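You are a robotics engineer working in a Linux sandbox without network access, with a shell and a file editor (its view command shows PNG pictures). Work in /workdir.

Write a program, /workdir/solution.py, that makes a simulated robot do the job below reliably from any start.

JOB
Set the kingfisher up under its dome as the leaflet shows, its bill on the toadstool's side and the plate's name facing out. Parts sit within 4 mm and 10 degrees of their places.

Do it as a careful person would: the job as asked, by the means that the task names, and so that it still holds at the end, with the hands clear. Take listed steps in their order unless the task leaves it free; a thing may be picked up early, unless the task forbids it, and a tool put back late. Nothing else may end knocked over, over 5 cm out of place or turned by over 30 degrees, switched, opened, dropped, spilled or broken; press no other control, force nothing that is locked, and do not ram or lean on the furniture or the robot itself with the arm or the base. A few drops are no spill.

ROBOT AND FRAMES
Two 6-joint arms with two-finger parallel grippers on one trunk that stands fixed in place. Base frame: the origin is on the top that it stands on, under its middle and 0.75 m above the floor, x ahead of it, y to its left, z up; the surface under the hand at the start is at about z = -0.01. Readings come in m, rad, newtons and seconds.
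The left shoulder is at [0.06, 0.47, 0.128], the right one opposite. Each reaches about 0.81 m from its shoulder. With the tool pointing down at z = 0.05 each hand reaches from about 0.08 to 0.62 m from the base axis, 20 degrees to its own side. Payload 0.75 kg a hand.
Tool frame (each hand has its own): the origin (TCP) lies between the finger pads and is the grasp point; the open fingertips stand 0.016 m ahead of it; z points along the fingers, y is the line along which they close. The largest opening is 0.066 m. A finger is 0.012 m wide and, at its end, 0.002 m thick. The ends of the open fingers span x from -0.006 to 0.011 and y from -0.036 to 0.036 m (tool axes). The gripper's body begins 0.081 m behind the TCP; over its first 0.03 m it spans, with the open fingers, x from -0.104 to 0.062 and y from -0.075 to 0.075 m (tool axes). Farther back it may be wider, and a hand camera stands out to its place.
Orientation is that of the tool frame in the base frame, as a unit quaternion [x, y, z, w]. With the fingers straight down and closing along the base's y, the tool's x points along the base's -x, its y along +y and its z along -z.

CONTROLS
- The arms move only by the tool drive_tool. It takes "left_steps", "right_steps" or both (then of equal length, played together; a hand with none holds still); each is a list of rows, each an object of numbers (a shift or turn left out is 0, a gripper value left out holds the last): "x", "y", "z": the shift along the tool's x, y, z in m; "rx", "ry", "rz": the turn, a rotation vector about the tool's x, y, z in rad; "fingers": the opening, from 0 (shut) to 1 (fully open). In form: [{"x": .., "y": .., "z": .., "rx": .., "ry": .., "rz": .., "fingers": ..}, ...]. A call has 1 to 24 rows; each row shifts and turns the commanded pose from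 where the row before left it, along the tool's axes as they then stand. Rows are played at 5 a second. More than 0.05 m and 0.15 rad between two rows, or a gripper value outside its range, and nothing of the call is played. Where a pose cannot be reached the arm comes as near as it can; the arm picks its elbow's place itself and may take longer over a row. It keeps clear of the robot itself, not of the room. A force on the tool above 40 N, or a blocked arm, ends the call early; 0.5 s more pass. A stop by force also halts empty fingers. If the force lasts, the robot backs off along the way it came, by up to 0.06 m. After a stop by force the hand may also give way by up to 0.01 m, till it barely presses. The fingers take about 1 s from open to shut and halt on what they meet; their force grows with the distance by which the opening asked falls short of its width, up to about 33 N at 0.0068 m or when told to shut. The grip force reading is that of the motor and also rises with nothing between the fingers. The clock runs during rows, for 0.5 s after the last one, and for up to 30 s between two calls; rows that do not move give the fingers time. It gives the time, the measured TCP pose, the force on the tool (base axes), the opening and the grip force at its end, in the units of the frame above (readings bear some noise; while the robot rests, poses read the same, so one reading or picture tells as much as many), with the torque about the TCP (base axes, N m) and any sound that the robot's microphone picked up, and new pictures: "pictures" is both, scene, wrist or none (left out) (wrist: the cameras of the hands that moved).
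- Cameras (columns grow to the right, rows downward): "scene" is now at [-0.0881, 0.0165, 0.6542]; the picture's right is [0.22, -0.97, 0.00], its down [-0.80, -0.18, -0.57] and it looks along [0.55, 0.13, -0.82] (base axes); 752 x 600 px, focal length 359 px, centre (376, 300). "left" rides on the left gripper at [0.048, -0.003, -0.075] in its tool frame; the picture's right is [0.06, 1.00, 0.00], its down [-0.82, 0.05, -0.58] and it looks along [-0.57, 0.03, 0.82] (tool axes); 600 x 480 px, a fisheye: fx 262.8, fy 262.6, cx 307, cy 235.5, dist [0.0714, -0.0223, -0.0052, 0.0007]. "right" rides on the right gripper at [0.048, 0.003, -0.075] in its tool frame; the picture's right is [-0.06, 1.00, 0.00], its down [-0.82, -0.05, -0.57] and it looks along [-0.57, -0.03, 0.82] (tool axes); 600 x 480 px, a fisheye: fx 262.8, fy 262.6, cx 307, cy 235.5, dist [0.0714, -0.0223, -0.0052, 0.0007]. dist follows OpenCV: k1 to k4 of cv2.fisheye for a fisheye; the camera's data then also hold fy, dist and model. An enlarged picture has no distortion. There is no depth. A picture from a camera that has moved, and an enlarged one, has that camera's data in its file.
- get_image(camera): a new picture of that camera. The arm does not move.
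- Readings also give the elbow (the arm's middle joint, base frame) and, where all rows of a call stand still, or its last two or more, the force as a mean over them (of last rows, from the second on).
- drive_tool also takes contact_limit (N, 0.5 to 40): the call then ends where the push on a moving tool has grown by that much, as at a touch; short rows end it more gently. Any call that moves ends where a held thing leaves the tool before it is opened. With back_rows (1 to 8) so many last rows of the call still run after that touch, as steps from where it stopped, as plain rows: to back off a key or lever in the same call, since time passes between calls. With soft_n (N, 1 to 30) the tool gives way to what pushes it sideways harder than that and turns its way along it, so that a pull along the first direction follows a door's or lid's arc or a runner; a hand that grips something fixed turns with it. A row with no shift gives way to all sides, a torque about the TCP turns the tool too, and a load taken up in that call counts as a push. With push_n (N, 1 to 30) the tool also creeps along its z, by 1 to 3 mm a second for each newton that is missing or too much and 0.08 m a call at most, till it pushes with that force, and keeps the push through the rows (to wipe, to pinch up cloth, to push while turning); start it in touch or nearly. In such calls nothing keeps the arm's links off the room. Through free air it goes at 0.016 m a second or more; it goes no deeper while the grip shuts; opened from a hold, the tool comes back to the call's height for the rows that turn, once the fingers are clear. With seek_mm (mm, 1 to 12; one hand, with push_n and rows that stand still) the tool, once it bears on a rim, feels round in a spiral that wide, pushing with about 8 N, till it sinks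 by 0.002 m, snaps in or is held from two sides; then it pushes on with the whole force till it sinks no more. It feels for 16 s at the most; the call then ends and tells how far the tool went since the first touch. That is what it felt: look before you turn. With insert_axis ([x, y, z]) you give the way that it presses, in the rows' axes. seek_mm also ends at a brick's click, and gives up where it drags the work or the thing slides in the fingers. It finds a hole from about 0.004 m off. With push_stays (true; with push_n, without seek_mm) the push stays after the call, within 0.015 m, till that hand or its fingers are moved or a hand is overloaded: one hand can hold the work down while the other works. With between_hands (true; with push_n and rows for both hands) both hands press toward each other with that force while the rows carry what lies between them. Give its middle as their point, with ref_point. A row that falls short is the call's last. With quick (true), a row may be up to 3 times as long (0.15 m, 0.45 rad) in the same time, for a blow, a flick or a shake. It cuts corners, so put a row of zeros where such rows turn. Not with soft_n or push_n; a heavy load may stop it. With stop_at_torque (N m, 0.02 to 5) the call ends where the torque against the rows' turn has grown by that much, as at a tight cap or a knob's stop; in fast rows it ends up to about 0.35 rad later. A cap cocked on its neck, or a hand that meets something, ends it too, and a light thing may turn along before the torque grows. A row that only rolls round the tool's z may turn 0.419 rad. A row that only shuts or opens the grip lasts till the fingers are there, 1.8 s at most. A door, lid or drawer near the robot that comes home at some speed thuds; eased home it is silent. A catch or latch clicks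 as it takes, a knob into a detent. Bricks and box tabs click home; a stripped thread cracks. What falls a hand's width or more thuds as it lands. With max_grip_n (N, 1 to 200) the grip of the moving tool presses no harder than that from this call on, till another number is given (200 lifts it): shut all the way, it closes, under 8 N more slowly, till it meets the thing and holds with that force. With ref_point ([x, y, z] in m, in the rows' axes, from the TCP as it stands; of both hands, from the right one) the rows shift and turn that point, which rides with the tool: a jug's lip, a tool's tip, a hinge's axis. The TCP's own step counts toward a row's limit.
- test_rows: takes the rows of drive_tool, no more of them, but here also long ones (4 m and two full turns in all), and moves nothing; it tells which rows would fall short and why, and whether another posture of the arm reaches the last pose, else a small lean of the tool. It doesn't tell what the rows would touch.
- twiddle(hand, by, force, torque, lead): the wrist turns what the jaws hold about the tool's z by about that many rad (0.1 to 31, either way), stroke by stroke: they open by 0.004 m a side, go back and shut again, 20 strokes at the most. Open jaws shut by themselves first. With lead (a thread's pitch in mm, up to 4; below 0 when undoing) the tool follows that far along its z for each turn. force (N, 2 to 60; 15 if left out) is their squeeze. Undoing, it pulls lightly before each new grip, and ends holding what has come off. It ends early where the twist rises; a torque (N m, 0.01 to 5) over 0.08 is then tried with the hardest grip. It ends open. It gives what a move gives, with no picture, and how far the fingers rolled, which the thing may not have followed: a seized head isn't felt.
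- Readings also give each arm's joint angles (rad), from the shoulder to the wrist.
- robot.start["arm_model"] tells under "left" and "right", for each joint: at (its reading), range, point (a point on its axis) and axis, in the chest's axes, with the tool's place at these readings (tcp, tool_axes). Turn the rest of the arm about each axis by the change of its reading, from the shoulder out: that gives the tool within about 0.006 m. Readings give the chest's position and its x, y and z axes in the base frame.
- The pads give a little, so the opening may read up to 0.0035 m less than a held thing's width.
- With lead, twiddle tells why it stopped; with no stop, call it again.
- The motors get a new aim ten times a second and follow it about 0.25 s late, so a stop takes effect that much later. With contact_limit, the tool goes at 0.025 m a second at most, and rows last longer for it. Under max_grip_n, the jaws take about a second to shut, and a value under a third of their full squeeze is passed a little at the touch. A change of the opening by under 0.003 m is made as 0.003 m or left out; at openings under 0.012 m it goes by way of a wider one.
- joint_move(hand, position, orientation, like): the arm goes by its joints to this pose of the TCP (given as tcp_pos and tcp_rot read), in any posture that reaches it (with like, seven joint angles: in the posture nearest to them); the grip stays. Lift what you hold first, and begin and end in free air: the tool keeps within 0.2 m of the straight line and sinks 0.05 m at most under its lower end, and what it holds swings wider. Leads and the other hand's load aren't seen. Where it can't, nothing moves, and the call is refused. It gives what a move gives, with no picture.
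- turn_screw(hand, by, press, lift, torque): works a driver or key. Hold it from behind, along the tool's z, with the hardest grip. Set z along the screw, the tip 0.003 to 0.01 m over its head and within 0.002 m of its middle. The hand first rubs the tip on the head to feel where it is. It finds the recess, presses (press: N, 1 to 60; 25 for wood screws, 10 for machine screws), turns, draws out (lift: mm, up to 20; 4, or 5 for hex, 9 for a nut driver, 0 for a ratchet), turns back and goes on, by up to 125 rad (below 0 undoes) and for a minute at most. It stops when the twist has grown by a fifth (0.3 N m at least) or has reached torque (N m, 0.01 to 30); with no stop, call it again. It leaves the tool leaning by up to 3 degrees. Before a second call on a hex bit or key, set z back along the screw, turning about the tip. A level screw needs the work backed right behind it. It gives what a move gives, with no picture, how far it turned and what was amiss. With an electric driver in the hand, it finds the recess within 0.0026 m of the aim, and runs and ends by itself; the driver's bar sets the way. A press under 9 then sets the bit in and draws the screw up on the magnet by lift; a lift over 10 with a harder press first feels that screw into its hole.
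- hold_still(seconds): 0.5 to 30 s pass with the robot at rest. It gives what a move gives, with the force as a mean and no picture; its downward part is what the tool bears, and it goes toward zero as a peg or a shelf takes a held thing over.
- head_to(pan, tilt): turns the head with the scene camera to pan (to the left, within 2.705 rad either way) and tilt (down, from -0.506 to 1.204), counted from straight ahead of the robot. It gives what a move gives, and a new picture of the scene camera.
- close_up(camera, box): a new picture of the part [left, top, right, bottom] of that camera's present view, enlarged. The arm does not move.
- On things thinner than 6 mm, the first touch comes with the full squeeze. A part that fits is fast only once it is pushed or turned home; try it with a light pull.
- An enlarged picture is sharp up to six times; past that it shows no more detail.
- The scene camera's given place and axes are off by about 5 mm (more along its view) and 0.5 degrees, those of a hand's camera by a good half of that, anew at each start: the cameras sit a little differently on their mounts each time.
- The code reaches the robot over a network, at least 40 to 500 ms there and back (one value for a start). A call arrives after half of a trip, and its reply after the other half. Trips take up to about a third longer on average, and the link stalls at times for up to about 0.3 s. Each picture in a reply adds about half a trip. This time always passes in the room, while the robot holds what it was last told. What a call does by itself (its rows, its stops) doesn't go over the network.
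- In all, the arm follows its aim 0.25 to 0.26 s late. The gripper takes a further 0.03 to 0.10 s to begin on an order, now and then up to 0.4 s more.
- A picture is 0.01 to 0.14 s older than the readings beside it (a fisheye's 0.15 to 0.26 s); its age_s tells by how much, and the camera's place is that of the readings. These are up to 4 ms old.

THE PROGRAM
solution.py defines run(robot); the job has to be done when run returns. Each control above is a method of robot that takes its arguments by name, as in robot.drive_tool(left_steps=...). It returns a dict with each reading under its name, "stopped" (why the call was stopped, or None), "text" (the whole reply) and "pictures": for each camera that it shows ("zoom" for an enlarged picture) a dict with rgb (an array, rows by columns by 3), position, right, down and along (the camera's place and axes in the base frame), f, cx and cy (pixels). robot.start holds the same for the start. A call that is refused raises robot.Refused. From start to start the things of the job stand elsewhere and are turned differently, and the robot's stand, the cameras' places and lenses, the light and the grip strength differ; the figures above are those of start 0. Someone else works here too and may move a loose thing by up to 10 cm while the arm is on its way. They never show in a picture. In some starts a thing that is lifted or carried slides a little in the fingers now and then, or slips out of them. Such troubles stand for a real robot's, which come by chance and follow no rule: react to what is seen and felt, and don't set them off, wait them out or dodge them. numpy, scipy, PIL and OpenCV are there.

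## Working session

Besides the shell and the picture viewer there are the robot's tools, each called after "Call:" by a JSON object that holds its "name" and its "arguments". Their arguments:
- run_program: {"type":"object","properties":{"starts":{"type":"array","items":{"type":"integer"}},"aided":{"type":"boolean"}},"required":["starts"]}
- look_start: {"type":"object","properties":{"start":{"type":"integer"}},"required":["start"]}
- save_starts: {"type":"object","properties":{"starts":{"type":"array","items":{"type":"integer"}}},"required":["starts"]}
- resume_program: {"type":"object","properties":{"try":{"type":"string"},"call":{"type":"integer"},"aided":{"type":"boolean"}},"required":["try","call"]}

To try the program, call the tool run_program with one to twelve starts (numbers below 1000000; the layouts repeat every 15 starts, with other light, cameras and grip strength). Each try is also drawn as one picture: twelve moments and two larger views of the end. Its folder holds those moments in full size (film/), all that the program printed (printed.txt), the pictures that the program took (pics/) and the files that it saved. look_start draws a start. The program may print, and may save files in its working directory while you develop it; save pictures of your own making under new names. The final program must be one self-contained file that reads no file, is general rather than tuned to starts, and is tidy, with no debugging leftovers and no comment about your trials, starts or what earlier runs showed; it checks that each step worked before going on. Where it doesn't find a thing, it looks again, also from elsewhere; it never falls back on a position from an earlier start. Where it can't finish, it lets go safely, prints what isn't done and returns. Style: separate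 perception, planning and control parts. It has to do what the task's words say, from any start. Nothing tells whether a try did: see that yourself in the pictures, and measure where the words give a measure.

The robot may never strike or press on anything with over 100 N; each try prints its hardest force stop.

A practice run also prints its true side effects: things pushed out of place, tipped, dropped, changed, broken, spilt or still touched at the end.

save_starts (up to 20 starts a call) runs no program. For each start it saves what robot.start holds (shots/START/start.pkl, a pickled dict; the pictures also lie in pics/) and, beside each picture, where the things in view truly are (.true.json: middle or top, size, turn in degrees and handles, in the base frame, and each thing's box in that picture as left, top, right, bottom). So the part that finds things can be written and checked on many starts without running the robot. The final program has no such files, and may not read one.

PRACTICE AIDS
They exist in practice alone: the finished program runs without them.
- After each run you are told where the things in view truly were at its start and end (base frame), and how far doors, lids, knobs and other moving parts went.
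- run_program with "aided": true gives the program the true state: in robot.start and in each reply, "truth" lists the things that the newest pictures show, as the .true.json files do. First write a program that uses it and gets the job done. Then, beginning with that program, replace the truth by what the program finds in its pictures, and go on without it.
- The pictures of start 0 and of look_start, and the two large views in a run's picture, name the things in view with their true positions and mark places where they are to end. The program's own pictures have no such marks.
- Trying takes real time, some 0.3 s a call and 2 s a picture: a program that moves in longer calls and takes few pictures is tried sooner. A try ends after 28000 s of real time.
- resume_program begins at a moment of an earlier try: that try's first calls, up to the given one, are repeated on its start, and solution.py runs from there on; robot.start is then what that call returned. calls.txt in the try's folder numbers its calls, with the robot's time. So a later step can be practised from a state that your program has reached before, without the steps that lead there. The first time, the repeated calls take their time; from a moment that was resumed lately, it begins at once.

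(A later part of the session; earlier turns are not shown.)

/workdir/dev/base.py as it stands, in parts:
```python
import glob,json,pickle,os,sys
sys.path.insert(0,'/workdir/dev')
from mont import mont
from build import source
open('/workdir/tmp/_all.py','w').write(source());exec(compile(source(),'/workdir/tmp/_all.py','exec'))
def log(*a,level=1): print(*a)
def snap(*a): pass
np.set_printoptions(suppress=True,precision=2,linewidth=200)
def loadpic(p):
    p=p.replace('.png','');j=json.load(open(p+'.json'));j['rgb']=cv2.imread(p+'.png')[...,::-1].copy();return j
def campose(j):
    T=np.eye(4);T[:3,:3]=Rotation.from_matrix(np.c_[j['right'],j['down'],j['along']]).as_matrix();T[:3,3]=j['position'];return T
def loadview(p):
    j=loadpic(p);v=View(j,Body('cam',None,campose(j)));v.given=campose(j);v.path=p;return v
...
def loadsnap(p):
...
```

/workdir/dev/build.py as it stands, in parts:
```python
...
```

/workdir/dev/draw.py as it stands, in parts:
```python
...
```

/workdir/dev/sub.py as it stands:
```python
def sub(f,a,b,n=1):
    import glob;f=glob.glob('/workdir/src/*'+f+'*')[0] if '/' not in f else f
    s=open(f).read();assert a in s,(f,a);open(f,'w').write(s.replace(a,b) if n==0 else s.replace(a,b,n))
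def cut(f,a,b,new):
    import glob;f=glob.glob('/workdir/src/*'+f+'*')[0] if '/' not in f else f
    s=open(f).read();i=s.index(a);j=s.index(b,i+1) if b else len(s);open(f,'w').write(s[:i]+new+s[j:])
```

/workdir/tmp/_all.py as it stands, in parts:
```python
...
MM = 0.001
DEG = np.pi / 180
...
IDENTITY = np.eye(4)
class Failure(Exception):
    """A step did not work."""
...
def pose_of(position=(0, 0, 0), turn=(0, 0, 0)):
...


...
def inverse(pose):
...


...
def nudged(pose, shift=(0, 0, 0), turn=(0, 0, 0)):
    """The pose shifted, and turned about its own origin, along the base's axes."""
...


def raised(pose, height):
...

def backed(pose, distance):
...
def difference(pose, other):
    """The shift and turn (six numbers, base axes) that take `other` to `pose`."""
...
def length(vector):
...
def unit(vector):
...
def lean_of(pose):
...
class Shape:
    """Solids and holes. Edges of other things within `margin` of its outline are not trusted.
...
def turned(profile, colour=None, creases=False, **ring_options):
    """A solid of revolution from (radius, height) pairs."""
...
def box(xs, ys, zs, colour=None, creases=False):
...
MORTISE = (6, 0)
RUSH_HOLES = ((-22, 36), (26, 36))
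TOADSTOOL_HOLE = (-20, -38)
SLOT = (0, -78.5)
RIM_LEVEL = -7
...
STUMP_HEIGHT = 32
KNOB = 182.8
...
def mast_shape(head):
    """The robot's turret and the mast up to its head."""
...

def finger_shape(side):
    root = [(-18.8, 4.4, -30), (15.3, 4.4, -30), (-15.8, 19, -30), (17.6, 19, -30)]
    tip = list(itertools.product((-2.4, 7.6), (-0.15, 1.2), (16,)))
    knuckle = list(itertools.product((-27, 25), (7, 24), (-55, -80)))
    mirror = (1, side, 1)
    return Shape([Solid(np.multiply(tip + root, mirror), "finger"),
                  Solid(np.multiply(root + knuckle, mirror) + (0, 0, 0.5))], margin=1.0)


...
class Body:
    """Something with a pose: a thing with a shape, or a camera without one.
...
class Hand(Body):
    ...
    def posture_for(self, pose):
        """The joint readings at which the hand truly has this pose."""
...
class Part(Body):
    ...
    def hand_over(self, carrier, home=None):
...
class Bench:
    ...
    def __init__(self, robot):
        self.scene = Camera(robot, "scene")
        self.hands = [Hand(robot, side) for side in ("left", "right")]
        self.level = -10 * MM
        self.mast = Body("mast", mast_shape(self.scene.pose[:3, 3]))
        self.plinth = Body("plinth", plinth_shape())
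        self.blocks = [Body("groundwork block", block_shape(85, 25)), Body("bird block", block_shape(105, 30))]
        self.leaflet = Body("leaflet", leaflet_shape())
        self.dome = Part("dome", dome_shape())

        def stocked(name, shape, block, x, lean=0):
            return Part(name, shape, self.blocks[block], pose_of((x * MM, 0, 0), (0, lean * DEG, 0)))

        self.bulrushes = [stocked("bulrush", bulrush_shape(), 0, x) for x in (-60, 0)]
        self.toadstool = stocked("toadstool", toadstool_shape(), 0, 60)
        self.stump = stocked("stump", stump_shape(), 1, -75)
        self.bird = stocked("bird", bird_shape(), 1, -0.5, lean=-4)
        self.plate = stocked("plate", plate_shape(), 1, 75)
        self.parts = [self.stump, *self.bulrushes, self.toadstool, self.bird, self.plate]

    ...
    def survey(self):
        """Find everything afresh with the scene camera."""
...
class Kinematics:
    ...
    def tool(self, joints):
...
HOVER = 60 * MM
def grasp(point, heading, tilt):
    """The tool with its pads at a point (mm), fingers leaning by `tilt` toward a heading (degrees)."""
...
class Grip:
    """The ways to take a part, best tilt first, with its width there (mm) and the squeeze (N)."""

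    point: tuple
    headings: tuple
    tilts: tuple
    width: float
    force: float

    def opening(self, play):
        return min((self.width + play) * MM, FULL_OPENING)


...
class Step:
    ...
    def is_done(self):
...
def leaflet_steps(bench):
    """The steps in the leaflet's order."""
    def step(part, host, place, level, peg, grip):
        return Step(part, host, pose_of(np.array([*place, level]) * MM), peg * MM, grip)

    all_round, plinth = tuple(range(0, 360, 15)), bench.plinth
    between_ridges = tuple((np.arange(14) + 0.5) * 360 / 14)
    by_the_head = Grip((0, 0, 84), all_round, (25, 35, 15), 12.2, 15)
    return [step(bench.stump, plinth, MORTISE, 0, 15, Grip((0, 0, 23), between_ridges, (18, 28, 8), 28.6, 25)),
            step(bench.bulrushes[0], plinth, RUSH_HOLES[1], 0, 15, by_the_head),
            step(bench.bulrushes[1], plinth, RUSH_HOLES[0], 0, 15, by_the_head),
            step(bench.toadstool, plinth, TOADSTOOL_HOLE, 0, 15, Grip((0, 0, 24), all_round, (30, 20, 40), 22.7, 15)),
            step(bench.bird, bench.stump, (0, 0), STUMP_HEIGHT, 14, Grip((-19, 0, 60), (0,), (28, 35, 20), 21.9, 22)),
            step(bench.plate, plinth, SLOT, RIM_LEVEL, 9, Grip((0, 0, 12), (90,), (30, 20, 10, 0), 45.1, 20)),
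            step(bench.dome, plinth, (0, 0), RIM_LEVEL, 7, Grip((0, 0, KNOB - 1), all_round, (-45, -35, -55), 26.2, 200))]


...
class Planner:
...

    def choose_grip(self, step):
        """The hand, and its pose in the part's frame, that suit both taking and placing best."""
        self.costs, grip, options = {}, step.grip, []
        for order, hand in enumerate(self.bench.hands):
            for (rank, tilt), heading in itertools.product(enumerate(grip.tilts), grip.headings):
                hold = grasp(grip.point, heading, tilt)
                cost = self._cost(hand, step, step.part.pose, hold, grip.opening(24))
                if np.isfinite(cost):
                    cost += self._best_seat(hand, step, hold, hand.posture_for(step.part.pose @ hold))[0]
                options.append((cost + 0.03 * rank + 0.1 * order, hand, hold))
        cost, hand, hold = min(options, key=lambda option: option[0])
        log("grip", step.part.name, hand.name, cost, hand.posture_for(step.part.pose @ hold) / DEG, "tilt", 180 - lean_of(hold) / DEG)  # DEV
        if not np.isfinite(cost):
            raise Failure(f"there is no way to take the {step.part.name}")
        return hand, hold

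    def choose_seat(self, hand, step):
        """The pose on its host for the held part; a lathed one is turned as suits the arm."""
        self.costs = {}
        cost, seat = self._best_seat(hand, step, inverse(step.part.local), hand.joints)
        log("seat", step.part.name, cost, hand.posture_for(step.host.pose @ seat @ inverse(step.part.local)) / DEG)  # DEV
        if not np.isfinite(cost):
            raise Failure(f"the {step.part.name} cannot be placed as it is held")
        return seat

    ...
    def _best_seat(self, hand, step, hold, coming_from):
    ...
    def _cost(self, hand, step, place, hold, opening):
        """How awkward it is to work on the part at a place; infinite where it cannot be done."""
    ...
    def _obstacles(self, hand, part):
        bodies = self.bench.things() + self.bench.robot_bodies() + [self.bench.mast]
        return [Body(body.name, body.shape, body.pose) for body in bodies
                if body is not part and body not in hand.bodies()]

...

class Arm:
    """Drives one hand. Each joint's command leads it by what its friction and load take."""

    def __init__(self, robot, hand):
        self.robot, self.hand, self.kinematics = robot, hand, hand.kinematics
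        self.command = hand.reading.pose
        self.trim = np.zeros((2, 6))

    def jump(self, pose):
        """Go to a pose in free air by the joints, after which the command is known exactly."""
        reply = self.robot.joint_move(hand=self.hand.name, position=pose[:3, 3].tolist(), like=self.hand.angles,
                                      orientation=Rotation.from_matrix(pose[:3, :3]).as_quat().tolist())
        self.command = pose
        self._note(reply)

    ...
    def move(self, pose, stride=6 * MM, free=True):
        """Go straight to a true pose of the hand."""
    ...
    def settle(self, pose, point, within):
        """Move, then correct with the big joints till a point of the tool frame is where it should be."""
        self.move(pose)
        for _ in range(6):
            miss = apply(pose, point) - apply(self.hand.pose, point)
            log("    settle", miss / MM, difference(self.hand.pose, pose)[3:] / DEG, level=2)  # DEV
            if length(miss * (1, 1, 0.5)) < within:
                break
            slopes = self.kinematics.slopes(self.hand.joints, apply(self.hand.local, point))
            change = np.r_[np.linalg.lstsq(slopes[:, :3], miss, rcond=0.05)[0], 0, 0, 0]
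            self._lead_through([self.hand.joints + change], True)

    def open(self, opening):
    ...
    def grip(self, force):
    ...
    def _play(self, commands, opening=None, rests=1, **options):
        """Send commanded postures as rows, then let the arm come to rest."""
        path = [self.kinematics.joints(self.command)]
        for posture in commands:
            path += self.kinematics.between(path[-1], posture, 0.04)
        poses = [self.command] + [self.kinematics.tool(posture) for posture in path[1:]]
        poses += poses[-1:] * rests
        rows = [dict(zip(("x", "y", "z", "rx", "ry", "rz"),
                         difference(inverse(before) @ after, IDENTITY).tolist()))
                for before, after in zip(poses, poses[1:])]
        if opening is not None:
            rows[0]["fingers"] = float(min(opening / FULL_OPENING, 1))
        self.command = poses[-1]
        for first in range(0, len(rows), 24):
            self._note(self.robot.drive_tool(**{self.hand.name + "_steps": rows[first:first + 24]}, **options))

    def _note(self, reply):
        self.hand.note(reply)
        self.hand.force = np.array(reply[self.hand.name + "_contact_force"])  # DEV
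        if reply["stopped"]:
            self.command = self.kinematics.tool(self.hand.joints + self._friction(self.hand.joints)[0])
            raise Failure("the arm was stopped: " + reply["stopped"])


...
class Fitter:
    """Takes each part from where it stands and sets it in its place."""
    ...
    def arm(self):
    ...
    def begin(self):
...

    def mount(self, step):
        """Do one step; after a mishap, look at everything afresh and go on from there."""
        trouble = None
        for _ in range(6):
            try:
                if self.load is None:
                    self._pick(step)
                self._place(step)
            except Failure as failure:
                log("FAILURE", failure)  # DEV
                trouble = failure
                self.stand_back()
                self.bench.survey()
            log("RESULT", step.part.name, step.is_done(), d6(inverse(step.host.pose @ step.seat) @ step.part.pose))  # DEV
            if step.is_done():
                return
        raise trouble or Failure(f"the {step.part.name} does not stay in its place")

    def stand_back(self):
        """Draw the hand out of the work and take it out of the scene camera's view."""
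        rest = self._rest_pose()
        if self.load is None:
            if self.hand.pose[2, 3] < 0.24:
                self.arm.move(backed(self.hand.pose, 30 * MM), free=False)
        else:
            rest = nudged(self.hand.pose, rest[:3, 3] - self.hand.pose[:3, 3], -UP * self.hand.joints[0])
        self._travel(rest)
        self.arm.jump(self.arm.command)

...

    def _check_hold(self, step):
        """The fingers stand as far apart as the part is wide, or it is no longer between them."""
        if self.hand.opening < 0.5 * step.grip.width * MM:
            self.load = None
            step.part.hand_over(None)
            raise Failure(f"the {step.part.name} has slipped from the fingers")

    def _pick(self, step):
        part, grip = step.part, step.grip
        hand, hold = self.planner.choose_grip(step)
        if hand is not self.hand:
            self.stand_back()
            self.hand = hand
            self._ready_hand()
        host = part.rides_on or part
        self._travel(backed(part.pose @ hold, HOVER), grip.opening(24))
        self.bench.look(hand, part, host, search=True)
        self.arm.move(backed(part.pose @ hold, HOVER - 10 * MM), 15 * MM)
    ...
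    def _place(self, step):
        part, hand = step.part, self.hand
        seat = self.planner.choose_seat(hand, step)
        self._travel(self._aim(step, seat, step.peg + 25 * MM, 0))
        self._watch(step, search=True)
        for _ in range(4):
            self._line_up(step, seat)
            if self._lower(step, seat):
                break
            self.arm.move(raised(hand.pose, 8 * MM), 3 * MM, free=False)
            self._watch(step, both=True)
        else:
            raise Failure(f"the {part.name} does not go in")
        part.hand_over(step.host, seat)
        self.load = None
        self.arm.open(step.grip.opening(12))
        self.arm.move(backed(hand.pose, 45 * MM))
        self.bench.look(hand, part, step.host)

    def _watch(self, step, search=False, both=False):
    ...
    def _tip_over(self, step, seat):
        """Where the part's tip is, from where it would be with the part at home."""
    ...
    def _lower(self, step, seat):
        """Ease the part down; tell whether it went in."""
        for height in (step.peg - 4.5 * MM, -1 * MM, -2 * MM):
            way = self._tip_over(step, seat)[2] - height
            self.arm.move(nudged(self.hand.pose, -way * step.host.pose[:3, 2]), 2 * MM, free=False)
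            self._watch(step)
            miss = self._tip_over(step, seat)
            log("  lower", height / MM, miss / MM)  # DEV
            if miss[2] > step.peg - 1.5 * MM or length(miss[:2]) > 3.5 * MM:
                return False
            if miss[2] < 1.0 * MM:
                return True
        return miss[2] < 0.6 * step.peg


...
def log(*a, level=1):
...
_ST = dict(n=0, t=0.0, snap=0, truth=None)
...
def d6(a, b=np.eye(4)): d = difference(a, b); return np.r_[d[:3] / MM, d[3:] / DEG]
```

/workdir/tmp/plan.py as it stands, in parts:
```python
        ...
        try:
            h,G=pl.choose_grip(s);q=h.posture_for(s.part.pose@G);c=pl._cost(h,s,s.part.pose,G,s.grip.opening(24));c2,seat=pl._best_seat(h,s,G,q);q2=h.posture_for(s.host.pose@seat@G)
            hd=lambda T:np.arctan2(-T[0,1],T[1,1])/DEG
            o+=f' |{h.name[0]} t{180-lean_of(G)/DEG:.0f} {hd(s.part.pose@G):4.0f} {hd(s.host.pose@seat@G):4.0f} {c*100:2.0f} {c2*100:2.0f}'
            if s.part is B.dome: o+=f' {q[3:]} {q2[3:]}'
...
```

```bash
cd /workdir && python3 - <<'EOF'
import sys;sys.path.insert(0,'dev')
from sub import *
sub('25_','def finger_shape(side):','''def pedestal_shape():
    """The foot of an arm, with most of the room that the robot keeps round it."""
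    return Shape([box((-250, 85), (-65, 65), (-10, 80)), turned([(95, -10), (95, 70), (85, 80)])], clear=True)


def finger_shape(side):''')
sub('45_','''        self.mast = Body("mast", mast_shape(self.scene.pose[:3, 3]))
''','''        self.trunk = [Body("mast", mast_shape(self.scene.pose[:3, 3]))]
        self.trunk += [Body("pedestal", pedestal_shape(), pose_of(hand.kinematics.shoulder * (1, 1, 0)))
                       for hand in self.hands]
''')
sub('55_','+ [self.bench.mast]','+ self.bench.trunk')
cut('55_','    def choose_grip(self, step):','    def choose_seat','''    def grips(self, step):
        """The hands, each with its pose in the part's frame, that suit both taking and placing; best first."""
        self.costs, grip, options = {}, step.grip, []
        for order, hand in enumerate(self.bench.hands):
            for (rank, tilt), heading in itertools.product(enumerate(grip.tilts), grip.headings):
                hold = grasp(grip.point, heading, tilt)
                cost = self._cost(hand, step, step.part.pose, hold, grip.opening(24))
                if np.isfinite(cost):
                    cost += self._best_seat(hand, step, hold, hand.posture_for(step.part.pose @ hold))[0]
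                options.append((cost + 0.03 * rank + 0.1 * order, hand, hold))
        options.sort(key=lambda option: option[0])
        log("costs", np.array([o[0] * 100 for o in options[:30:3]]), level=2)  # DEV
        return [(hand, hold) for cost, hand, hold in options if np.isfinite(cost)]

''')
sub('60_','''    def jump(self, pose):''','''    def can_pass(self, poses, spare):
        """Whether the robot lets the hand through these true poses, with room to spare toward its pedestal."""
        foot = self.kinematics.shoulder * (1, 1, 0.3)
        postures = [self.hand.posture_for(nudged(pose, spare * unit(foot - backed(pose, 0.08)[:3, 3])))
                    for pose in poses]
        path = [*np.linspace(self.hand.joints, postures[0], 10)[1:], *postures[1:]]
        rows = rows_between([self.command] + [self.kinematics.tool(posture) for posture in path])
        return "short" not in self.robot.test_rows(**{self.hand.name + "_steps": rows})["text"]

    def jump(self, pose):''')
sub('60_','''        rows = [dict(zip(("x", "y", "z", "rx", "ry", "rz"),
                         difference(inverse(before) @ after, IDENTITY).tolist()))
                for before, after in zip(poses, poses[1:])]
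''','''        rows = rows_between(poses)
''')
sub('60_','class Arm:','''def rows_between(poses):
    """The rows of drive_tool that lead from each pose to the next."""
    return [dict(zip(("x", "y", "z", "rx", "ry", "rz"), difference(inverse(before) @ after, IDENTITY).tolist()))
            for before, after in zip(poses, poses[1:])]


class Arm:''')
cut('60_','        if reply["stopped"]:',None,'''        if reply["stopped"] or "out of reach" in reply["text"]:
            self.command = self.hand.reading.pose
            raise Failure("the arm was stopped: " + (reply["stopped"] or "out of reach"))


''')
cut('70_','    def mount(self, step):','    def stand_back','''    def mount(self, step):
        """Do one step; after a mishap, look at everything afresh and go on from there."""
        trouble = None
        for _ in range(8):
            try:
                if trouble:
                    self._regroup(step)
                if not step.is_done():
                    if self.load is None:
                        self._pick(step)
                    self._place(step)
                log("RESULT", step.part.name, step.is_done(), d6(inverse(step.host.pose @ step.seat) @ step.part.pose))  # DEV
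                if step.is_done():
                    return
                raise Failure(f"the {step.part.name} does not stay in its place")
            except Failure as failure:
                log("FAILURE", failure)  # DEV
                trouble = failure
        raise trouble

    def _regroup(self, step):
        if self.load is not None and not self._holds(step):
            self.load = None
            step.part.hand_over(None)
        self.stand_back()
        self.bench.survey()

''')
cut('70_','    def _check_hold','    def _pick','''    def _holds(self, step):
        return self.hand.opening > 0.5 * step.grip.width * MM

    def _check_hold(self, step):
        if not self._holds(step):
            raise Failure(f"the {step.part.name} has slipped from the fingers")

    def _choose_grip(self, step):
        """The best grip that the robot's care for its own body allows."""
        grips = self.planner.grips(step)[:60]
        for spare, (hand, hold) in itertools.product((16 * MM, 8 * MM, 0), grips):
            pose = step.part.pose @ hold
            if self.arms[hand].can_pass([raised(pose, 0.16), backed(pose, HOVER), backed(pose, HOVER / 2), pose,
                                         raised(pose, 0.03), raised(pose, 0.08)], spare):
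                log("grip", step.part.name, hand.name, spare / MM, [h is hold for _, h in grips].index(True), len(grips), hand.posture_for(pose) / DEG, "tilt", 180 - lean_of(hold) / DEG)  # DEV
                return hand, hold
        raise Failure(f"there is no way to take the {step.part.name}")

''')
sub('70_','self.planner.choose_grip(step)','self._choose_grip(step)')
cut('70_','        for height in (step.peg - 4.5','def run','''        height = self._tip_over(step, seat)[2]
        way = height - step.peg + 4.5 * MM
        while height > 1 * MM:
            self.arm.move(nudged(self.hand.pose, -way * step.host.pose[:3, 2]), 2 * MM, free=False)
            self._watch(step)
            miss = self._tip_over(step, seat)
            log("  lower", way / MM, miss / MM)  # DEV
            if miss[2] > step.peg - 1 * MM or length(miss[:2]) > 3.5 * MM:
                return False
            if miss[2] > height - 0.8 * MM:
                return miss[2] < 0.5 * step.peg
            height = miss[2]
            way = 3.5 * MM if height > step.peg - 3.5 * MM else min(height + 1 * MM, 8 * MM)
        return True


''')
sub('70_','''        for _ in range(4):
            self._line_up''','''        for _ in range(6):
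            self._line_up''')
EOF
sed -i 's/h,G=pl.choose_grip(s)/h,G=pl.grips(s)[0]/' tmp/plan.py
cat > dev/sm <<'EOF'
#!/bin/bash
# short summary of runs: dev/sm 017
for d in /workdir/runs/$1*; do echo "== $(basename $d)"; python3 - $d <<'PY'
import sys,re
o='';n=0
for l in open(sys.argv[1]+'/log.txt'):
    if l[0]=='~': continue
    c=l[1:].split()[0];t=re.sub(r'\s+',' ',l.split('] ',1)[1].strip()) if '] ' in l else ''
    if t.startswith('grip'): w=t.split();o+=f' | {c} {w[1][:4]} {w[2][0]}{w[3][:-3]} #{w[4]} t{w[-1][:-3]} '
    elif t.startswith('line 2.5'): o+='l'
    elif t.startswith('lower'): o+='v'
    elif t.startswith('RESULT'): o+='+' if 'True' in t else '-'
    elif t.startswith('FAILURE'): o+=f' <{c}:{t[8:].replace("the arm was stopped: ","")[:64]}>'
    elif t.startswith('NOTE'): o+=f' ({c}:{t[5:60]})'
print(o)
PY
done
EOF
chmod +x dev/sm; python3 dev/build.py
```

```text
(no output)
```

Call:
{"name": "run_program", "arguments": {"starts": [2,4,5,6,7,8,9,10]}}

```text
start 2: the program ran to its end; ended at 380 s after 282 calls; force stops 0; side effects: none; picture: runs/017_start2/film.png
truly, at the start (base frame, m): stump middle [0.216, 0.459, 0.03], turned -110.0 degrees; bulrush middle [0.382, 0.413, 0.065], turned -91.0 degrees; bulrush middle [0.381, 0.353, 0.065], turned -91.0 degrees; toadstool middle [0.38, 0.293, 0.031], turned -91.0 degrees; wired kingfisher middle [0.196, 0.404, 0.05], turned -110.0 degrees; kingfisher plate middle [0.164, 0.319, 0.026], turned -110.0 degrees; knobbed dome middle [0.259, -0.097, 0.092], turned -64.0 degrees; groundwork block middle [0.381, 0.353, 0.01], turned -91.0 degrees; bird block middle [0.19, 0.389, 0.01], turned -110.0 degrees; mossy plinth middle [0.302, 0.146, 0.013], turned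 -90.0 degrees; kingfisher leaflet middle [0.539, 0.218, 0.13], turned -89.0 degrees
truly, at the end (base frame, m): stump middle [0.302, 0.14, 0.036], turned -90.0 degrees; bulrush middle [0.338, 0.119, 0.071], turned -136.0 degrees; bulrush middle [0.338, 0.168, 0.071], turned -122.0 degrees; toadstool middle [0.264, 0.167, 0.037], turned -124.0 degrees; wired kingfisher middle [0.303, 0.156, 0.088], turned -90.0 degrees; kingfisher plate middle [0.224, 0.147, 0.025], turned -91.0 degrees; knobbed dome middle [0.301, 0.145, 0.115], turned -53.0 degrees; groundwork block middle [0.382, 0.353, 0.01], turned -90.0 degrees; bird block middle [0.191, 0.389, 0.01], turned -111.0 degrees; kingfisher leaflet middle [0.539, 0.218, 0.13], turned -89.0 degrees
Not done: []

start 4: the program ran to its end; ended at 493 s after 304 calls; force stops 0; side effects: none; picture: runs/017_start4/film.png
truly, at the start (base frame, m): stump middle [0.152, 0.361, 0.029], turned -115.0 degrees; bulrush middle [0.357, 0.343, 0.063], turned -111.0 degrees; bulrush middle [0.336, 0.287, 0.063], turned -111.0 degrees; toadstool middle [0.314, 0.231, 0.03], turned -111.0 degrees; wired kingfisher middle [0.126, 0.308, 0.048], turned -115.0 degrees; kingfisher plate middle [0.088, 0.226, 0.025], turned -115.0 degrees; knobbed dome middle [0.254, -0.141, 0.091], turned -66.0 degrees; groundwork block middle [0.336, 0.287, 0.008], turned -111.0 degrees; bird block middle [0.12, 0.293, 0.008], turned -115.0 degrees; kingfisher leaflet middle [0.558, 0.19, 0.129], turned -79.0 degrees
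truly, at the end (base frame, m): stump middle [0.303, 0.062, 0.035], turned -84.0 degrees; bulrush middle [0.342, 0.046, 0.069], turned -145.0 degrees; bulrush middle [0.336, 0.094, 0.069], turned -130.0 degrees; toadstool middle [0.263, 0.084, 0.036], turned -130.0 degrees; wired kingfisher middle [0.302, 0.078, 0.086], turned -84.0 degrees; kingfisher plate middle [0.226, 0.06, 0.024], turned -84.0 degrees; knobbed dome middle [0.302, 0.069, 0.114], turned -58.0 degrees; groundwork block middle [0.336, 0.286, 0.008], turned -112.0 degrees; bird block middle [0.119, 0.294, 0.008], turned -115.0 degrees
Not done: []

start 5: the program ran to its end; ended at 463 s after 285 calls; force stops 0; side effects: none; picture: runs/017_start5/film.png
truly, at the start (base frame, m): stump middle [0.28, 0.462, 0.027], turned -100.0 degrees; bulrush middle [0.388, 0.435, 0.062], turned -86.0 degrees; bulrush middle [0.393, 0.375, 0.062], turned -86.0 degrees; toadstool middle [0.397, 0.315, 0.028], turned -86.0 degrees; wired kingfisher middle [0.27, 0.403, 0.047], turned -100.0 degrees; kingfisher plate middle [0.255, 0.314, 0.023], turned -100.0 degrees; knobbed dome middle [0.181, -0.064, 0.089], turned -85.0 degrees; groundwork block middle [0.393, 0.375, 0.007], turned -86.0 degrees; bird block middle [0.268, 0.388, 0.007], turned -100.0 degrees; kingfisher leaflet middle [0.588, 0.16, 0.127], turned -85.0 degrees
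truly, at the end (base frame, m): stump middle [0.336, 0.113, 0.033], turned -92.0 degrees; bulrush middle [0.371, 0.09, 0.068], turned -124.0 degrees; bulrush middle [0.373, 0.139, 0.068], turned -108.0 degrees; toadstool middle [0.299, 0.14, 0.034], turned -124.0 degrees; wired kingfisher middle [0.337, 0.128, 0.085], turned -92.0 degrees; kingfisher plate middle [0.258, 0.123, 0.022], turned -93.0 degrees; knobbed dome middle [0.337, 0.118, 0.112], turned -74.0 degrees; bird block middle [0.267, 0.387, 0.007], turned -100.0 degrees; groundwork block middle [0.391, 0.374, 0.007], turned -86.0 degrees
Not done: []

start 6: the program ran to its end; ended at 82 s after 128 calls; force stops 0; side effects: none; picture: runs/017_start6/film.png
truly, at the start (base frame, m): stump middle [0.195, 0.449, 0.023], turned -87.0 degrees; bulrush middle [0.361, 0.374, 0.058], turned -55.0 degrees; bulrush middle [0.396, 0.324, 0.058], turned -55.0 degrees; toadstool middle [0.43, 0.275, 0.024], turned -55.0 degrees; wired kingfisher middle [0.198, 0.39, 0.042], turned -87.0 degrees; kingfisher plate middle [0.202, 0.299, 0.019], turned -87.0 degrees; knobbed dome middle [0.212, -0.064, 0.085], turned -93.0 degrees; groundwork block middle [0.396, 0.324, 0.003], turned -55.0 degrees; bird block middle [0.199, 0.374, 0.003], turned -87.0 degrees; mossy plinth middle [0.318, 0.11, 0.006], turned -92.0 degrees
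truly, at the end (base frame, m): stump middle [0.195, 0.449, 0.023], turned -87.0 degrees; bulrush middle [0.361, 0.374, 0.058], turned -55.0 degrees; bulrush middle [0.396, 0.324, 0.058], turned -55.0 degrees; toadstool middle [0.43, 0.275, 0.024], turned -55.0 degrees; wired kingfisher middle [0.198, 0.39, 0.042], turned -87.0 degrees; kingfisher plate middle [0.202, 0.299, 0.019], turned -87.0 degrees; knobbed dome middle [0.212, -0.064, 0.085], turned -93.0 degrees; bird block middle [0.199, 0.374, 0.003], turned -87.0 degrees; groundwork block middle [0.396, 0.324, 0.003], turned -55.0 degrees
Stopped: there is no way to take the stump
Not done: ['stump', 'bulrush', 'bulrush', 'toadstool', 'bird', 'plate', 'dome']

start 7: the program ran to its end; ended at 442 s after 288 calls; force stops 0; side effects: none; picture: runs/017_start7/film.png
truly, at the start (base frame, m): stump middle [0.112, 0.331, 0.028], turned -82.0 degrees; bulrush middle [0.234, 0.348, 0.063], turned -48.0 degrees; bulrush middle [0.274, 0.303, 0.063], turned -48.0 degrees; toadstool middle [0.314, 0.259, 0.029], turned -48.0 degrees; wired kingfisher middle [0.121, 0.272, 0.047], turned -82.0 degrees; kingfisher plate middle [0.133, 0.182, 0.024], turned -82.0 degrees; knobbed dome middle [0.242, -0.138, 0.09], turned -106.0 degrees; groundwork block middle [0.274, 0.303, 0.008], turned -48.0 degrees; kingfisher leaflet middle [0.634, 0.155, 0.128], turned -92.0 degrees; bird block middle [0.123, 0.256, 0.008], turned -82.0 degrees
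truly, at the end (base frame, m): stump middle [0.318, 0.061, 0.034], turned -88.0 degrees; bulrush middle [0.355, 0.043, 0.069], turned -72.0 degrees; bulrush middle [0.353, 0.09, 0.069], turned -57.0 degrees; toadstool middle [0.279, 0.085, 0.035], turned -58.0 degrees; wired kingfisher middle [0.317, 0.077, 0.085], turned -88.0 degrees; kingfisher plate middle [0.24, 0.064, 0.023], turned -87.0 degrees; knobbed dome middle [0.318, 0.067, 0.113], turned -118.0 degrees; groundwork block middle [0.274, 0.304, 0.008], turned -48.0 degrees; bird block middle [0.123, 0.258, 0.008], turned -82.0 degrees
Not done: []

start 8: the program ran to its end; ended at 352 s after 291 calls; force stops 0; side effects: none; picture: runs/017_start8/film.png
truly, at the start (base frame, m): stump middle [0.17, 0.377, 0.024], turned -134.0 degrees; bulrush middle [0.458, 0.217, 0.059], turned -153.0 degrees; bulrush middle [0.404, 0.19, 0.059], turned -153.0 degrees; toadstool middle [0.351, 0.163, 0.025], turned -153.0 degrees; wired kingfisher middle [0.13, 0.334, 0.044], turned -134.0 degrees; kingfisher plate middle [0.067, 0.269, 0.02], turned -134.0 degrees; knobbed dome middle [0.101, -0.131, 0.086], turned -142.0 degrees; groundwork block middle [0.404, 0.19, 0.004], turned -153.0 degrees; bird block middle [0.119, 0.323, 0.004], turned -134.0 degrees; kingfisher leaflet middle [0.477, -0.065, 0.124], turned -130.0 degrees
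truly, at the end (base frame, m): stump middle [0.169, 0.086, 0.03], turned -129.0 degrees; bulrush middle [0.185, 0.048, 0.065], turned 158.0 degrees; bulrush middle [0.215, 0.085, 0.065], turned 174.0 degrees; toadstool middle [0.156, 0.13, 0.031], turned -173.0 degrees; wired kingfisher middle [0.13, 0.335, 0.044], turned -134.0 degrees; kingfisher plate middle [0.067, 0.269, 0.02], turned -134.0 degrees; knobbed dome middle [0.101, -0.131, 0.086], turned -142.0 degrees; bird block middle [0.119, 0.323, 0.004], turned -134.0 degrees; kingfisher leaflet middle [0.477, -0.065, 0.124], turned -130.0 degrees; groundwork block middle [0.404, 0.19, 0.004], turned -153.0 degrees
Stopped: there is no way to take the bird
Not done: ['bird', 'plate', 'dome']

start 9: the program ran to its end; ended at 493 s after 418 calls; force stops 0; side effects: none; picture: runs/017_start9/film.png
truly, at the start (base frame, m): stump middle [0.22, 0.447, 0.026], turned -97.0 degrees; bulrush middle [0.387, 0.37, 0.06], turned -130.0 degrees; bulrush middle [0.348, 0.324, 0.06], turned -130.0 degrees; toadstool middle [0.309, 0.278, 0.027], turned -130.0 degrees; wired kingfisher middle [0.213, 0.388, 0.045], turned -97.0 degrees; kingfisher plate middle [0.203, 0.298, 0.022], turned -97.0 degrees; knobbed dome middle [0.262, -0.104, 0.088], turned -126.0 degrees; bird block middle [0.212, 0.373, 0.005], turned -97.0 degrees; groundwork block middle [0.348, 0.324, 0.005], turned -130.0 degrees; mossy plinth middle [0.334, 0.132, 0.008], turned -92.0 degrees; kingfisher leaflet middle [0.578, 0.14, 0.126], turned -93.0 degrees
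truly, at the end (base frame, m): stump middle [0.334, 0.126, 0.032], turned -93.0 degrees; bulrush middle [0.369, 0.105, 0.066], turned -167.0 degrees; bulrush middle [0.371, 0.153, 0.066], turned -152.0 degrees; toadstool middle [0.297, 0.154, 0.033], turned -136.0 degrees; wired kingfisher middle [0.335, 0.142, 0.083], turned -93.0 degrees; kingfisher plate middle [0.256, 0.135, 0.021], turned -92.0 degrees; knobbed dome middle [0.333, 0.132, 0.111], turned -94.0 degrees; bird block middle [0.21, 0.374, 0.005], turned -97.0 degrees; groundwork block middle [0.348, 0.325, 0.005], turned -130.0 degrees
Not done: []

start 10: the program ran to its end; ended at 426 s after 291 calls; force stops 0; side effects: none; picture: runs/017_start10/film.png
truly, at the start (base frame, m): stump middle [0.189, 0.361, 0.025], turned -90.0 degrees; bulrush middle [0.375, 0.385, 0.059], turned -124.0 degrees; bulrush middle [0.341, 0.336, 0.059], turned -124.0 degrees; toadstool middle [0.307, 0.286, 0.026], turned -124.0 degrees; wired kingfisher middle [0.189, 0.302, 0.044], turned -90.0 degrees; kingfisher plate middle [0.188, 0.211, 0.021], turned -90.0 degrees; knobbed dome middle [0.285, -0.086, 0.087], turned -78.0 degrees; groundwork block middle [0.341, 0.336, 0.004], turned -124.0 degrees; bird block middle [0.189, 0.286, 0.004], turned -90.0 degrees; mossy plinth middle [0.323, 0.117, 0.007], turned -95.0 degrees
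truly, at the end (base frame, m): stump middle [0.322, 0.111, 0.031], turned -95.0 degrees; bulrush middle [0.357, 0.088, 0.065], turned -154.0 degrees; bulrush middle [0.361, 0.136, 0.065], turned -140.0 degrees; toadstool middle [0.287, 0.141, 0.032], turned -140.0 degrees; wired kingfisher middle [0.324, 0.127, 0.082], turned -95.0 degrees; kingfisher plate middle [0.245, 0.125, 0.02], turned -95.0 degrees; knobbed dome middle [0.325, 0.117, 0.11], turned -81.0 degrees; groundwork block middle [0.341, 0.336, 0.004], turned -124.0 degrees; bird block middle [0.188, 0.286, 0.004], turned -90.0 degrees
Not done: []
```

```bash
cd /workdir && dev/sm 017
```

```text
== 017_start10
 | 10 stum l16 #2 t8 lvvlvvv+ | 56 bulr l16 #0 t25 llvvv+ | 90 bulr l16 #0 t25 lvvv+ | 122 toad l16 #0 t20 lvvv+ | 158 bird l16 #0 t20 llvvv+ | 203 plat l16 #0 t30 lv+ | 229 dome l16 #0 t45 lllvvv+
== 017_start2
 | 20 stum l16 #12 t28 llvvv+ | 59 bulr l16 #0 t25 lvvv+ | 94 bulr l16 #0 t25 lvvv+ | 129 toad l16 #0 t20 lvv+ | 163 bird l8 #0 t20 lvvv+ | 204 plat l16 #1 t10 llvvv+ | 239 dome l16 #0 t45 lvvv+
== 017_start4
 | 34 stum l8 #7 t18  <42:out of reach> | 60 stum l16 #9 t8 lvvv+ | 93 bulr l16 #0 t25 lvvv+ | 124 bulr l16 #0 t25 lvvv+ | 153 toad l16 #0 t20 lvvvv+ | 188 bird l16 #1 t20 lvv+ | 224 plat l16 #0 t30 llvv+ | 263 dome l16 #0 t55 lvv+
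== 017_start5
 | 8 stum l16 #0 t18 lvvvv+ | 49 bulr l16 #0 t25 lvv+ | 88 bulr l16 #0 t25 lvvv+ | 119 toad l16 #0 t20 llvvv+ | 156 bird l16 #0 t20 lvv+ | 198 plat l16 #0 t10 llvvv+ | 238 dome l16 #0 t45 lvv+
== 017_start6
 <16:there is no way to take the stump> <32:there is no way to take the stump> <48:there is no way to take the stump> <64:there is no way to take the stump> <80:there is no way to take the stump> <96:there is no way to take the stump> <112:there is no way to take the stump> <128:there is no way to take the stump>
== 017_start7
 | 13 stum l16 #5 t8 lvv+ | 50 bulr l16 #0 t25 lvvv+ | 84 bulr l16 #0 t25 llvvv+ | 119 toad l16 #0 t20 lvvv+ | 148 bird l16 #0 t20 lvvv+ | 195 plat l16 #0 t30 lllllvv+ | 247 dome l16 #0 t55 lvv+
== 017_start8
 | 20 stum l8 #4 t18 lvvv+ | 57 bulr l16 #0 t25 lvvv+ | 99 bulr l16 #0 t25 lvvv+ | 135 toad l16 #0 t20 llvvvv+ <178:there is no way to take the bird> <195:there is no way to take the bird> <211:there is no way to take the bird> <227:there is no way to take the bird> <243:there is no way to take the bird> <259:there is no way to take the bird> <275:there is no way to take the bird> <291:there is no way to take the bird>
== 017_start9
 | 14 stum l16 #6 t28 lvvv+ | 51 bulr l16 #0 t25 lvvv+ | 87 bulr l16 #0 t25 lvv+ | 119 toad l16 #0 t20 lllvvv+ | 166 bird l16 #0 t28 llllvvv+ | 237 plat l16 #0 t30 lvvlllvvv+ | 295 dome l16 #0 t45 lvlvvllvlllvvv- <407:the dome does not stay in its place>+
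```

```bash
cd /workdir && W=200 dev/lg 017_start9 295 420 | cut -c1-150 | grep -v "leaflet\| line\| lower\|block" ; for s in 2 4 5 7 10; do grep "dome sup" runs/017_start$s/log.txt | sed 's/.*held//' | sed 's/\] \[.*\] \([0-9.]*\) .*/ \1]/; s/  */ /g' | tail -n +3 | tr -d '\n'; echo; done
```

```text
295 REPLY test_rows {'every row is in reach': ''}
295 grip dome left 16.00 0 29 [-64.3 34.7 67.4 -29.4 40.7 -137.9] tilt 45.00
298 dome sup [82] [0 0 0 0 0 0] held [-7.1 46.1 230.5] [4.2 -3.1 6.5 2.2 1.2 0.7] 49.90 [-5 7 -2]
301 dome sup [85] [0 0 0 0 0 0] held [1.7 20.1 201.9] [2.5 -3.8 4.8 2.8 1.8 0.1] 49.90 [-5 11 -1]
306 dome sup [86] [0 0 0 0 0 0] held [0.8 -0.1 182.5] [2.8 -4.5 5.2 2.9 1.8 -0.2] 49.90 [7 -12 1]
308 seat dome 0.11 [-43.7 2 105 -27.2 35.2 -143.9]
312 dome sup [35 83 83 80] [7.7 -6.2 127.7 -2.3 2.6 120.7] held [0 0.1 182.6] [2.7 -7.4 8 2.1 2 -2.9] 27.10 [7 -8 2]
316 dome sup [46 78 83 85] [-0.8 -2.2 71.3 2.3 -1.2 120] held [0.2 -0.1 182.5] [5 0.2 4 3.5 2.1 -1.8] 27.10 [-1 -0 -8]
320 dome sup [27 71 79 86] [-2.5 0.3 9.9 0.7 0.2 117.7] held [0.1 -0.2 182.6] [4.5 -2 4 2.5 1.8 -0.3] 27.10 [-4 5 -4]
327 dome sup [23 65 80 87] [0.5 -0.3 3.2 0.5 -0.4 118.2] held [0.2 -0.1 182.6] [4.5 -2.3 3.9 1.3 1.8 0.6] 27.10 [2 -2 -8]
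330 dome sup [28 70 80 87] [2.2 -0.1 0.1 0.3 -0.3 118] held [0.2 -0.1 182.6] [4 -2.8 3.7 1.4 1.9 0.5] 27.10 [1 -2 4]
333 dome sup [26 67 78 87] [-0.3 -1.2 5.8 0.7 0.4 117.9] held [0.2 -0.1 182.5] [4.6 -2.2 3.8 1.4 1.8 0.6] 27.10 [-0 -1 -10]
342 dome sup [22 66 78 87] [-0.2 -0.3 1.5 0.2 0.3 118.8] held [0.1 -0.1 182.6] [4.3 -2.4 3.7 0.6 1.9 1.4] 27.10 [-3 4 -4]
345 dome sup [30 67 85 87] [1.5 1.5 -1 0.1 0.5 118.5] held [0.3 -0.1 182.5] [3.9 -2.9 4.5 0 1.7 1.6] 27.10 [2 -2 4]
348 dome sup [32 67 86 86] [1.4 1.6 -1.5 0.3 1 118.4] held [0.2 0 182.6] [3.8 -3.2 4.6 -0.1 1.8 1.8] 27.10 [2 0 2]
351 dome sup [22 71 87 87] [0.9 3.2 4.9 0.3 1 118.3] held [0.3 -0 182.5] [3.7 -3.2 4.3 -0.7 1.8 2] 27.10 [1 0 -10]
360 dome sup [19 69 80 86] [-0.9 0.4 3.6 0.4 1 118.6] held [0.2 0 182.6] [4.3 -2.7 3.9 -0.4 1.9 2.2] 27.10 [-2 3 -3]
366 dome sup [20 67 81 86] [0.4 -0.7 2.3 0.7 0.8 118.5] held [0.2 0.1 182.6] [4.3 -2.3 3.7 -0.3 1.9 2.1] 27.10 [3 -6 -6]
369 dome sup [33 72 72 87] [1.2 -1.4 -0 1 1 118] held [0.2 0.2 182.8] [3.6 -2.6 3.9 -0.3 1.9 2.3] 27.10 [0 -1 3]
372 dome sup [23 70 79 86] [0.4 -0.9 8.9 1.1 1 117.7] held [0.2 -0 182.5] [4.3 -2.2 3.9 -0.5 1.8 2.3] 27.10 [1 0 -9]
381 dome sup [23 71 83 86] [-0.9 -1.9 0.8 0.1 0.2 119] held [0.1 0 182.4] [3.8 -2.7 3.9 -0.9 1.8 2.7] 27.10 [6 -7 -1]
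385 dome sup [34 65 80 87] [1.8 0.5 2.4 -0.2 0.1 118.9] held [0.2 0 182.4] [3.9 -2.6 3.9 -1 1.9 2.7] 27.10 [-7 5 -7]
394 dome sup [25 67 80 87] [-0.2 -0.6 1.5 -0.6 0.3 119.2] held [0.1 0.1 182.4] [3.6 -2 4.4 -1.1 1.9 3.1] 27.10 [8 -6 -2]
397 dome sup [31 70 78 88] [-0.6 -1.5 -2.7 -1 0.4 119.1] held [0.2 0 182.4] [3.9 -2.8 4 -1.5 1.9 3.2] 27.10 [1 -2 1]
400 dome sup [24 70 79 88] [-1.1 -1.5 -4.5 -0.8 0.1 119.8] held [0.2 0.1 182.5] [4 -2.3 3.3 -0.8 1.9 2.9] 27.10 [0 0 1]
403 dome sup [34 69 80 88] [-0.7 -0.7 -5.2 -1 0.1 120] held [0.1 0.1 182.5] [3.8 -2.5 3.6 -1 2 2.9] 27.10 [1 -1 2]
407 dome sup [41 70 78 87] [-2.8 2.8 -11.6 0.6 0.1 120] held [3 32.7 226.1] [6.3 -6.6 5.7 -1.5 1.3 2.2] 38.20 [4 -5 0]
407 RESULT dome False [-2.8 2.8 -4.6 0.6 0.1 120]
407 FAILURE the dome does not stay in its place
413 plinth [339.2 129 18.6 -0.2 0.2 -92.4] [('plinth', 0.7), ('stump', 0.24), ('bulrush', 0.48), ('bulrush', 0.39), ('toadstool', 0.2), ('bird', 0.45)
416 dome 0.86 [339.5 129.6 10.7 0 -0.3 27.6]
416 RESULT dome True [-0.6 0.3 -0.8 0.4 -0.5 120]
 [ -0. 0.5 182.9 50.10] [ -0.1 0.1 183.3 27.20] [ -0. -0. 183. 27.20] [ -0. -0.1 183.1 27.20] [ 0. -0. 183.1 27.20] [ 0. -0. 183.1 27.20] [ 0. 0. 183.1 27.20] [ 0. 0. 183.1 27.20] [ 1.9 29.7 220.9 38.10]
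 [ 1. -0.2 182.1 50.00] [ -0.4 1.4 187.3 26.70] [ 0.1 1.1 187.4 26.70] [ -0.2 0. 187.6 26.70] [ -0.2 0.1 187.7 26.70] [ -0.2 0.2 187.7 26.70] [ -0.2 0.2 187.6 26.70] [ 1.3 35.3 218.8 38.60]
 [ 0.1 0.3 182.4 50.50] [ 0.2 0.3 182.6 27.00] [ 0. -0.1 182.1 27.00] [ 0.2 0. 182.3 27.00] [ 0.2 0.1 182.3 27.00] [ 0.2 0. 182.3 27.00] [ 0.2 0. 182.3 27.00] [ 14.6 25.3 220. 38.00]
 [ -0.6 0.3 181.4 49.90] [ -0.3 1. 181.1 27.30] [ -0.1 0.7 180.2 27.30] [ -0.2 0.7 180.4 27.30] [ -0.2 0.5 180.3 27.30] [ -0.1 0.4 180.3 27.30] [ -0.2 0.2 180.4 27.30] [ -4.4 35.9 209.9 38.10]
 [ 1.4 1.2 183.1 50.10] [ -0.1 0.8 181.9 50.10] [ 0. 1.2 180.9 27.20] [ -0. 1.2 180.9 27.20] [ 0. 1. 180.8 27.20] [ -0. 1. 180.8 27.20] [ -0. 1. 180.9 27.20] [ -0. 1. 180.8 27.20] [ -0. 1. 180.9 27.20] [ -0. 1. 180.8 27.20] [ -0. 1. 180.9 27.20] [ 0.6 32.6 220.2 38.10]
```

```bash
cd /workdir && python3 - <<'EOF'
import sys;sys.path.insert(0,'dev')
from sub import *
cut('55_','    by_the_head = Grip','def gap','''    by_the_bark = Grip((0, 0, 23), between_ridges, (18, 28, 8, -18, -8, -28), 28.6, 25)
    by_the_spike = Grip((0, 0, 84), all_round, (25, 35, 15), 12.2, 15)
    by_the_cap = Grip((0, 0, 22.5), all_round, (30, 20, 40, 10), 22.7, 20)
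    by_the_head = Grip((-20, 0, 58.5), (0, -15, 15, -30, 30), (28, 20, 35, 10, 0, -10), 21.9, 22, fussy=True)
    by_the_ends = Grip((0, 0, 12), (90,), (30, 20, 10, 0), 45.1, 20)
    by_the_knob = Grip((0, 0, KNOB - 6), all_round, (-45, -35, -55), 26.6, 200)
    return [step(bench.stump, plinth, MORTISE, 0, 15, by_the_bark),
            step(bench.bulrushes[0], plinth, RUSH_HOLES[1], 0, 15, by_the_spike),
            step(bench.bulrushes[1], plinth, RUSH_HOLES[0], 0, 15, by_the_spike),
            step(bench.toadstool, plinth, TOADSTOOL_HOLE, 0, 15, by_the_cap),
            step(bench.bird, bench.stump, (0, 0), STUMP_HEIGHT, 14, by_the_head),
            step(bench.plate, plinth, SLOT, RIM_LEVEL, 9, by_the_ends),
            step(bench.dome, plinth, (0, 0), RIM_LEVEL, 7, by_the_knob)]


''')
sub('55_','''    force: float

''','''    force: float
    fussy: bool = False

''')
sub('55_','cost + 0.03 * rank + 0.1 * order','cost + 0.03 * rank + 0.1 * order + 0.012 * abs(heading) * grip.fussy')
EOF
cat > tmp/plantest.py <<'EOF'

def run(robot):
    import time
    f = Fitter(robot); f.begin(); o = ''; t0 = time.process_time()
    for s in leaflet_steps(f.bench):
        n = _ST['n']
        try:
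            h, G = f._choose_grip(s); pl = f.planner
            c = pl._cost(h, s, s.part.pose, G, s.grip.opening(24)); c2, seat = pl._best_seat(h, s, G, h.posture_for(s.part.pose @ G))
            hd = np.arctan2(-G[0, 1], G[1, 1]); t = np.arctan2(-G[2, 0], -G[2, 2])
            o += f' |{h.name[0]} h{hd/DEG:.0f} t{-t/DEG:.0f} c{c*100:.0f},{c2*100:.0f} n{_ST["n"]-n}'
        except Failure: o += ' |FAIL'; seat = s.seat
        s.part.rides_on = s.host; s.part.local = seat
    log('PLAN', o, round(time.process_time() - t0))
EOF
sed -i 's/t{180-lean_of(G)\/DEG:.0f}/t{np.arctan2(-G[2,0],-G[2,2])\/DEG:.0f}/' tmp/plan.py; sed -i '/if s.part is B.dome/d' tmp/plan.py; python3 tmp/plan.py 6 8 11 2>&1 | grep -v costs; python3 -c "
import sys;sys.path.insert(0,'dev')
from base import *
print(grasp((0,0,0),0,30))"
```

```text
 6 |l t28 -126 -131 10  7 |l t25  -25  -62  1  1 |l t25  -25  -47  0  1 |l t20  -10  -47  1  4 |l t0  -87  -92  1  9 |l t10    3   -2  3  5 |l t-45   72   88  4  8 10s
 8 |l t18 -173 -169  6  8 |l t25  -33  -85  1  2 |l t25  -48  -70  1  1 |l t30  -93 -115  5  5 |l t0 -134 -130  2  9 |l t30  -44  -40  7  8 |l t-55   53   65  6 12 10s
11 |l t18 -121 -123  3  6 |l t25  -12  -54  0  0 |l t25  -27  -54  1  1 |l t20    3  -24  2  5 |l t0  -82  -84  1  9 |l t10    8    6  3  6 |l t-45   84   96  4  8 11s
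[[-0.87  0.    0.5  -0.  ]
 [ 0.    1.    0.    0.  ]
 [-0.5   0.   -0.87  0.01]
 [ 0.    0.    0.    1.  ]]
```

```bash
cd /workdir && python3 - <<'EOF'
import sys;sys.path.insert(0,'dev')
from sub import *
sub('25_','''    return Shape([box((-250, 85), (-65, 65), (-10, 80)), turned([(95, -10), (95, 70), (85, 80)])], clear=True)''','''    return Shape([turned([(106, -10), (106, 72), (92, 88)])], clear=True)''')
EOF
python3 dev/build.py tmp/plantest.py
```

```text
(no output)
```

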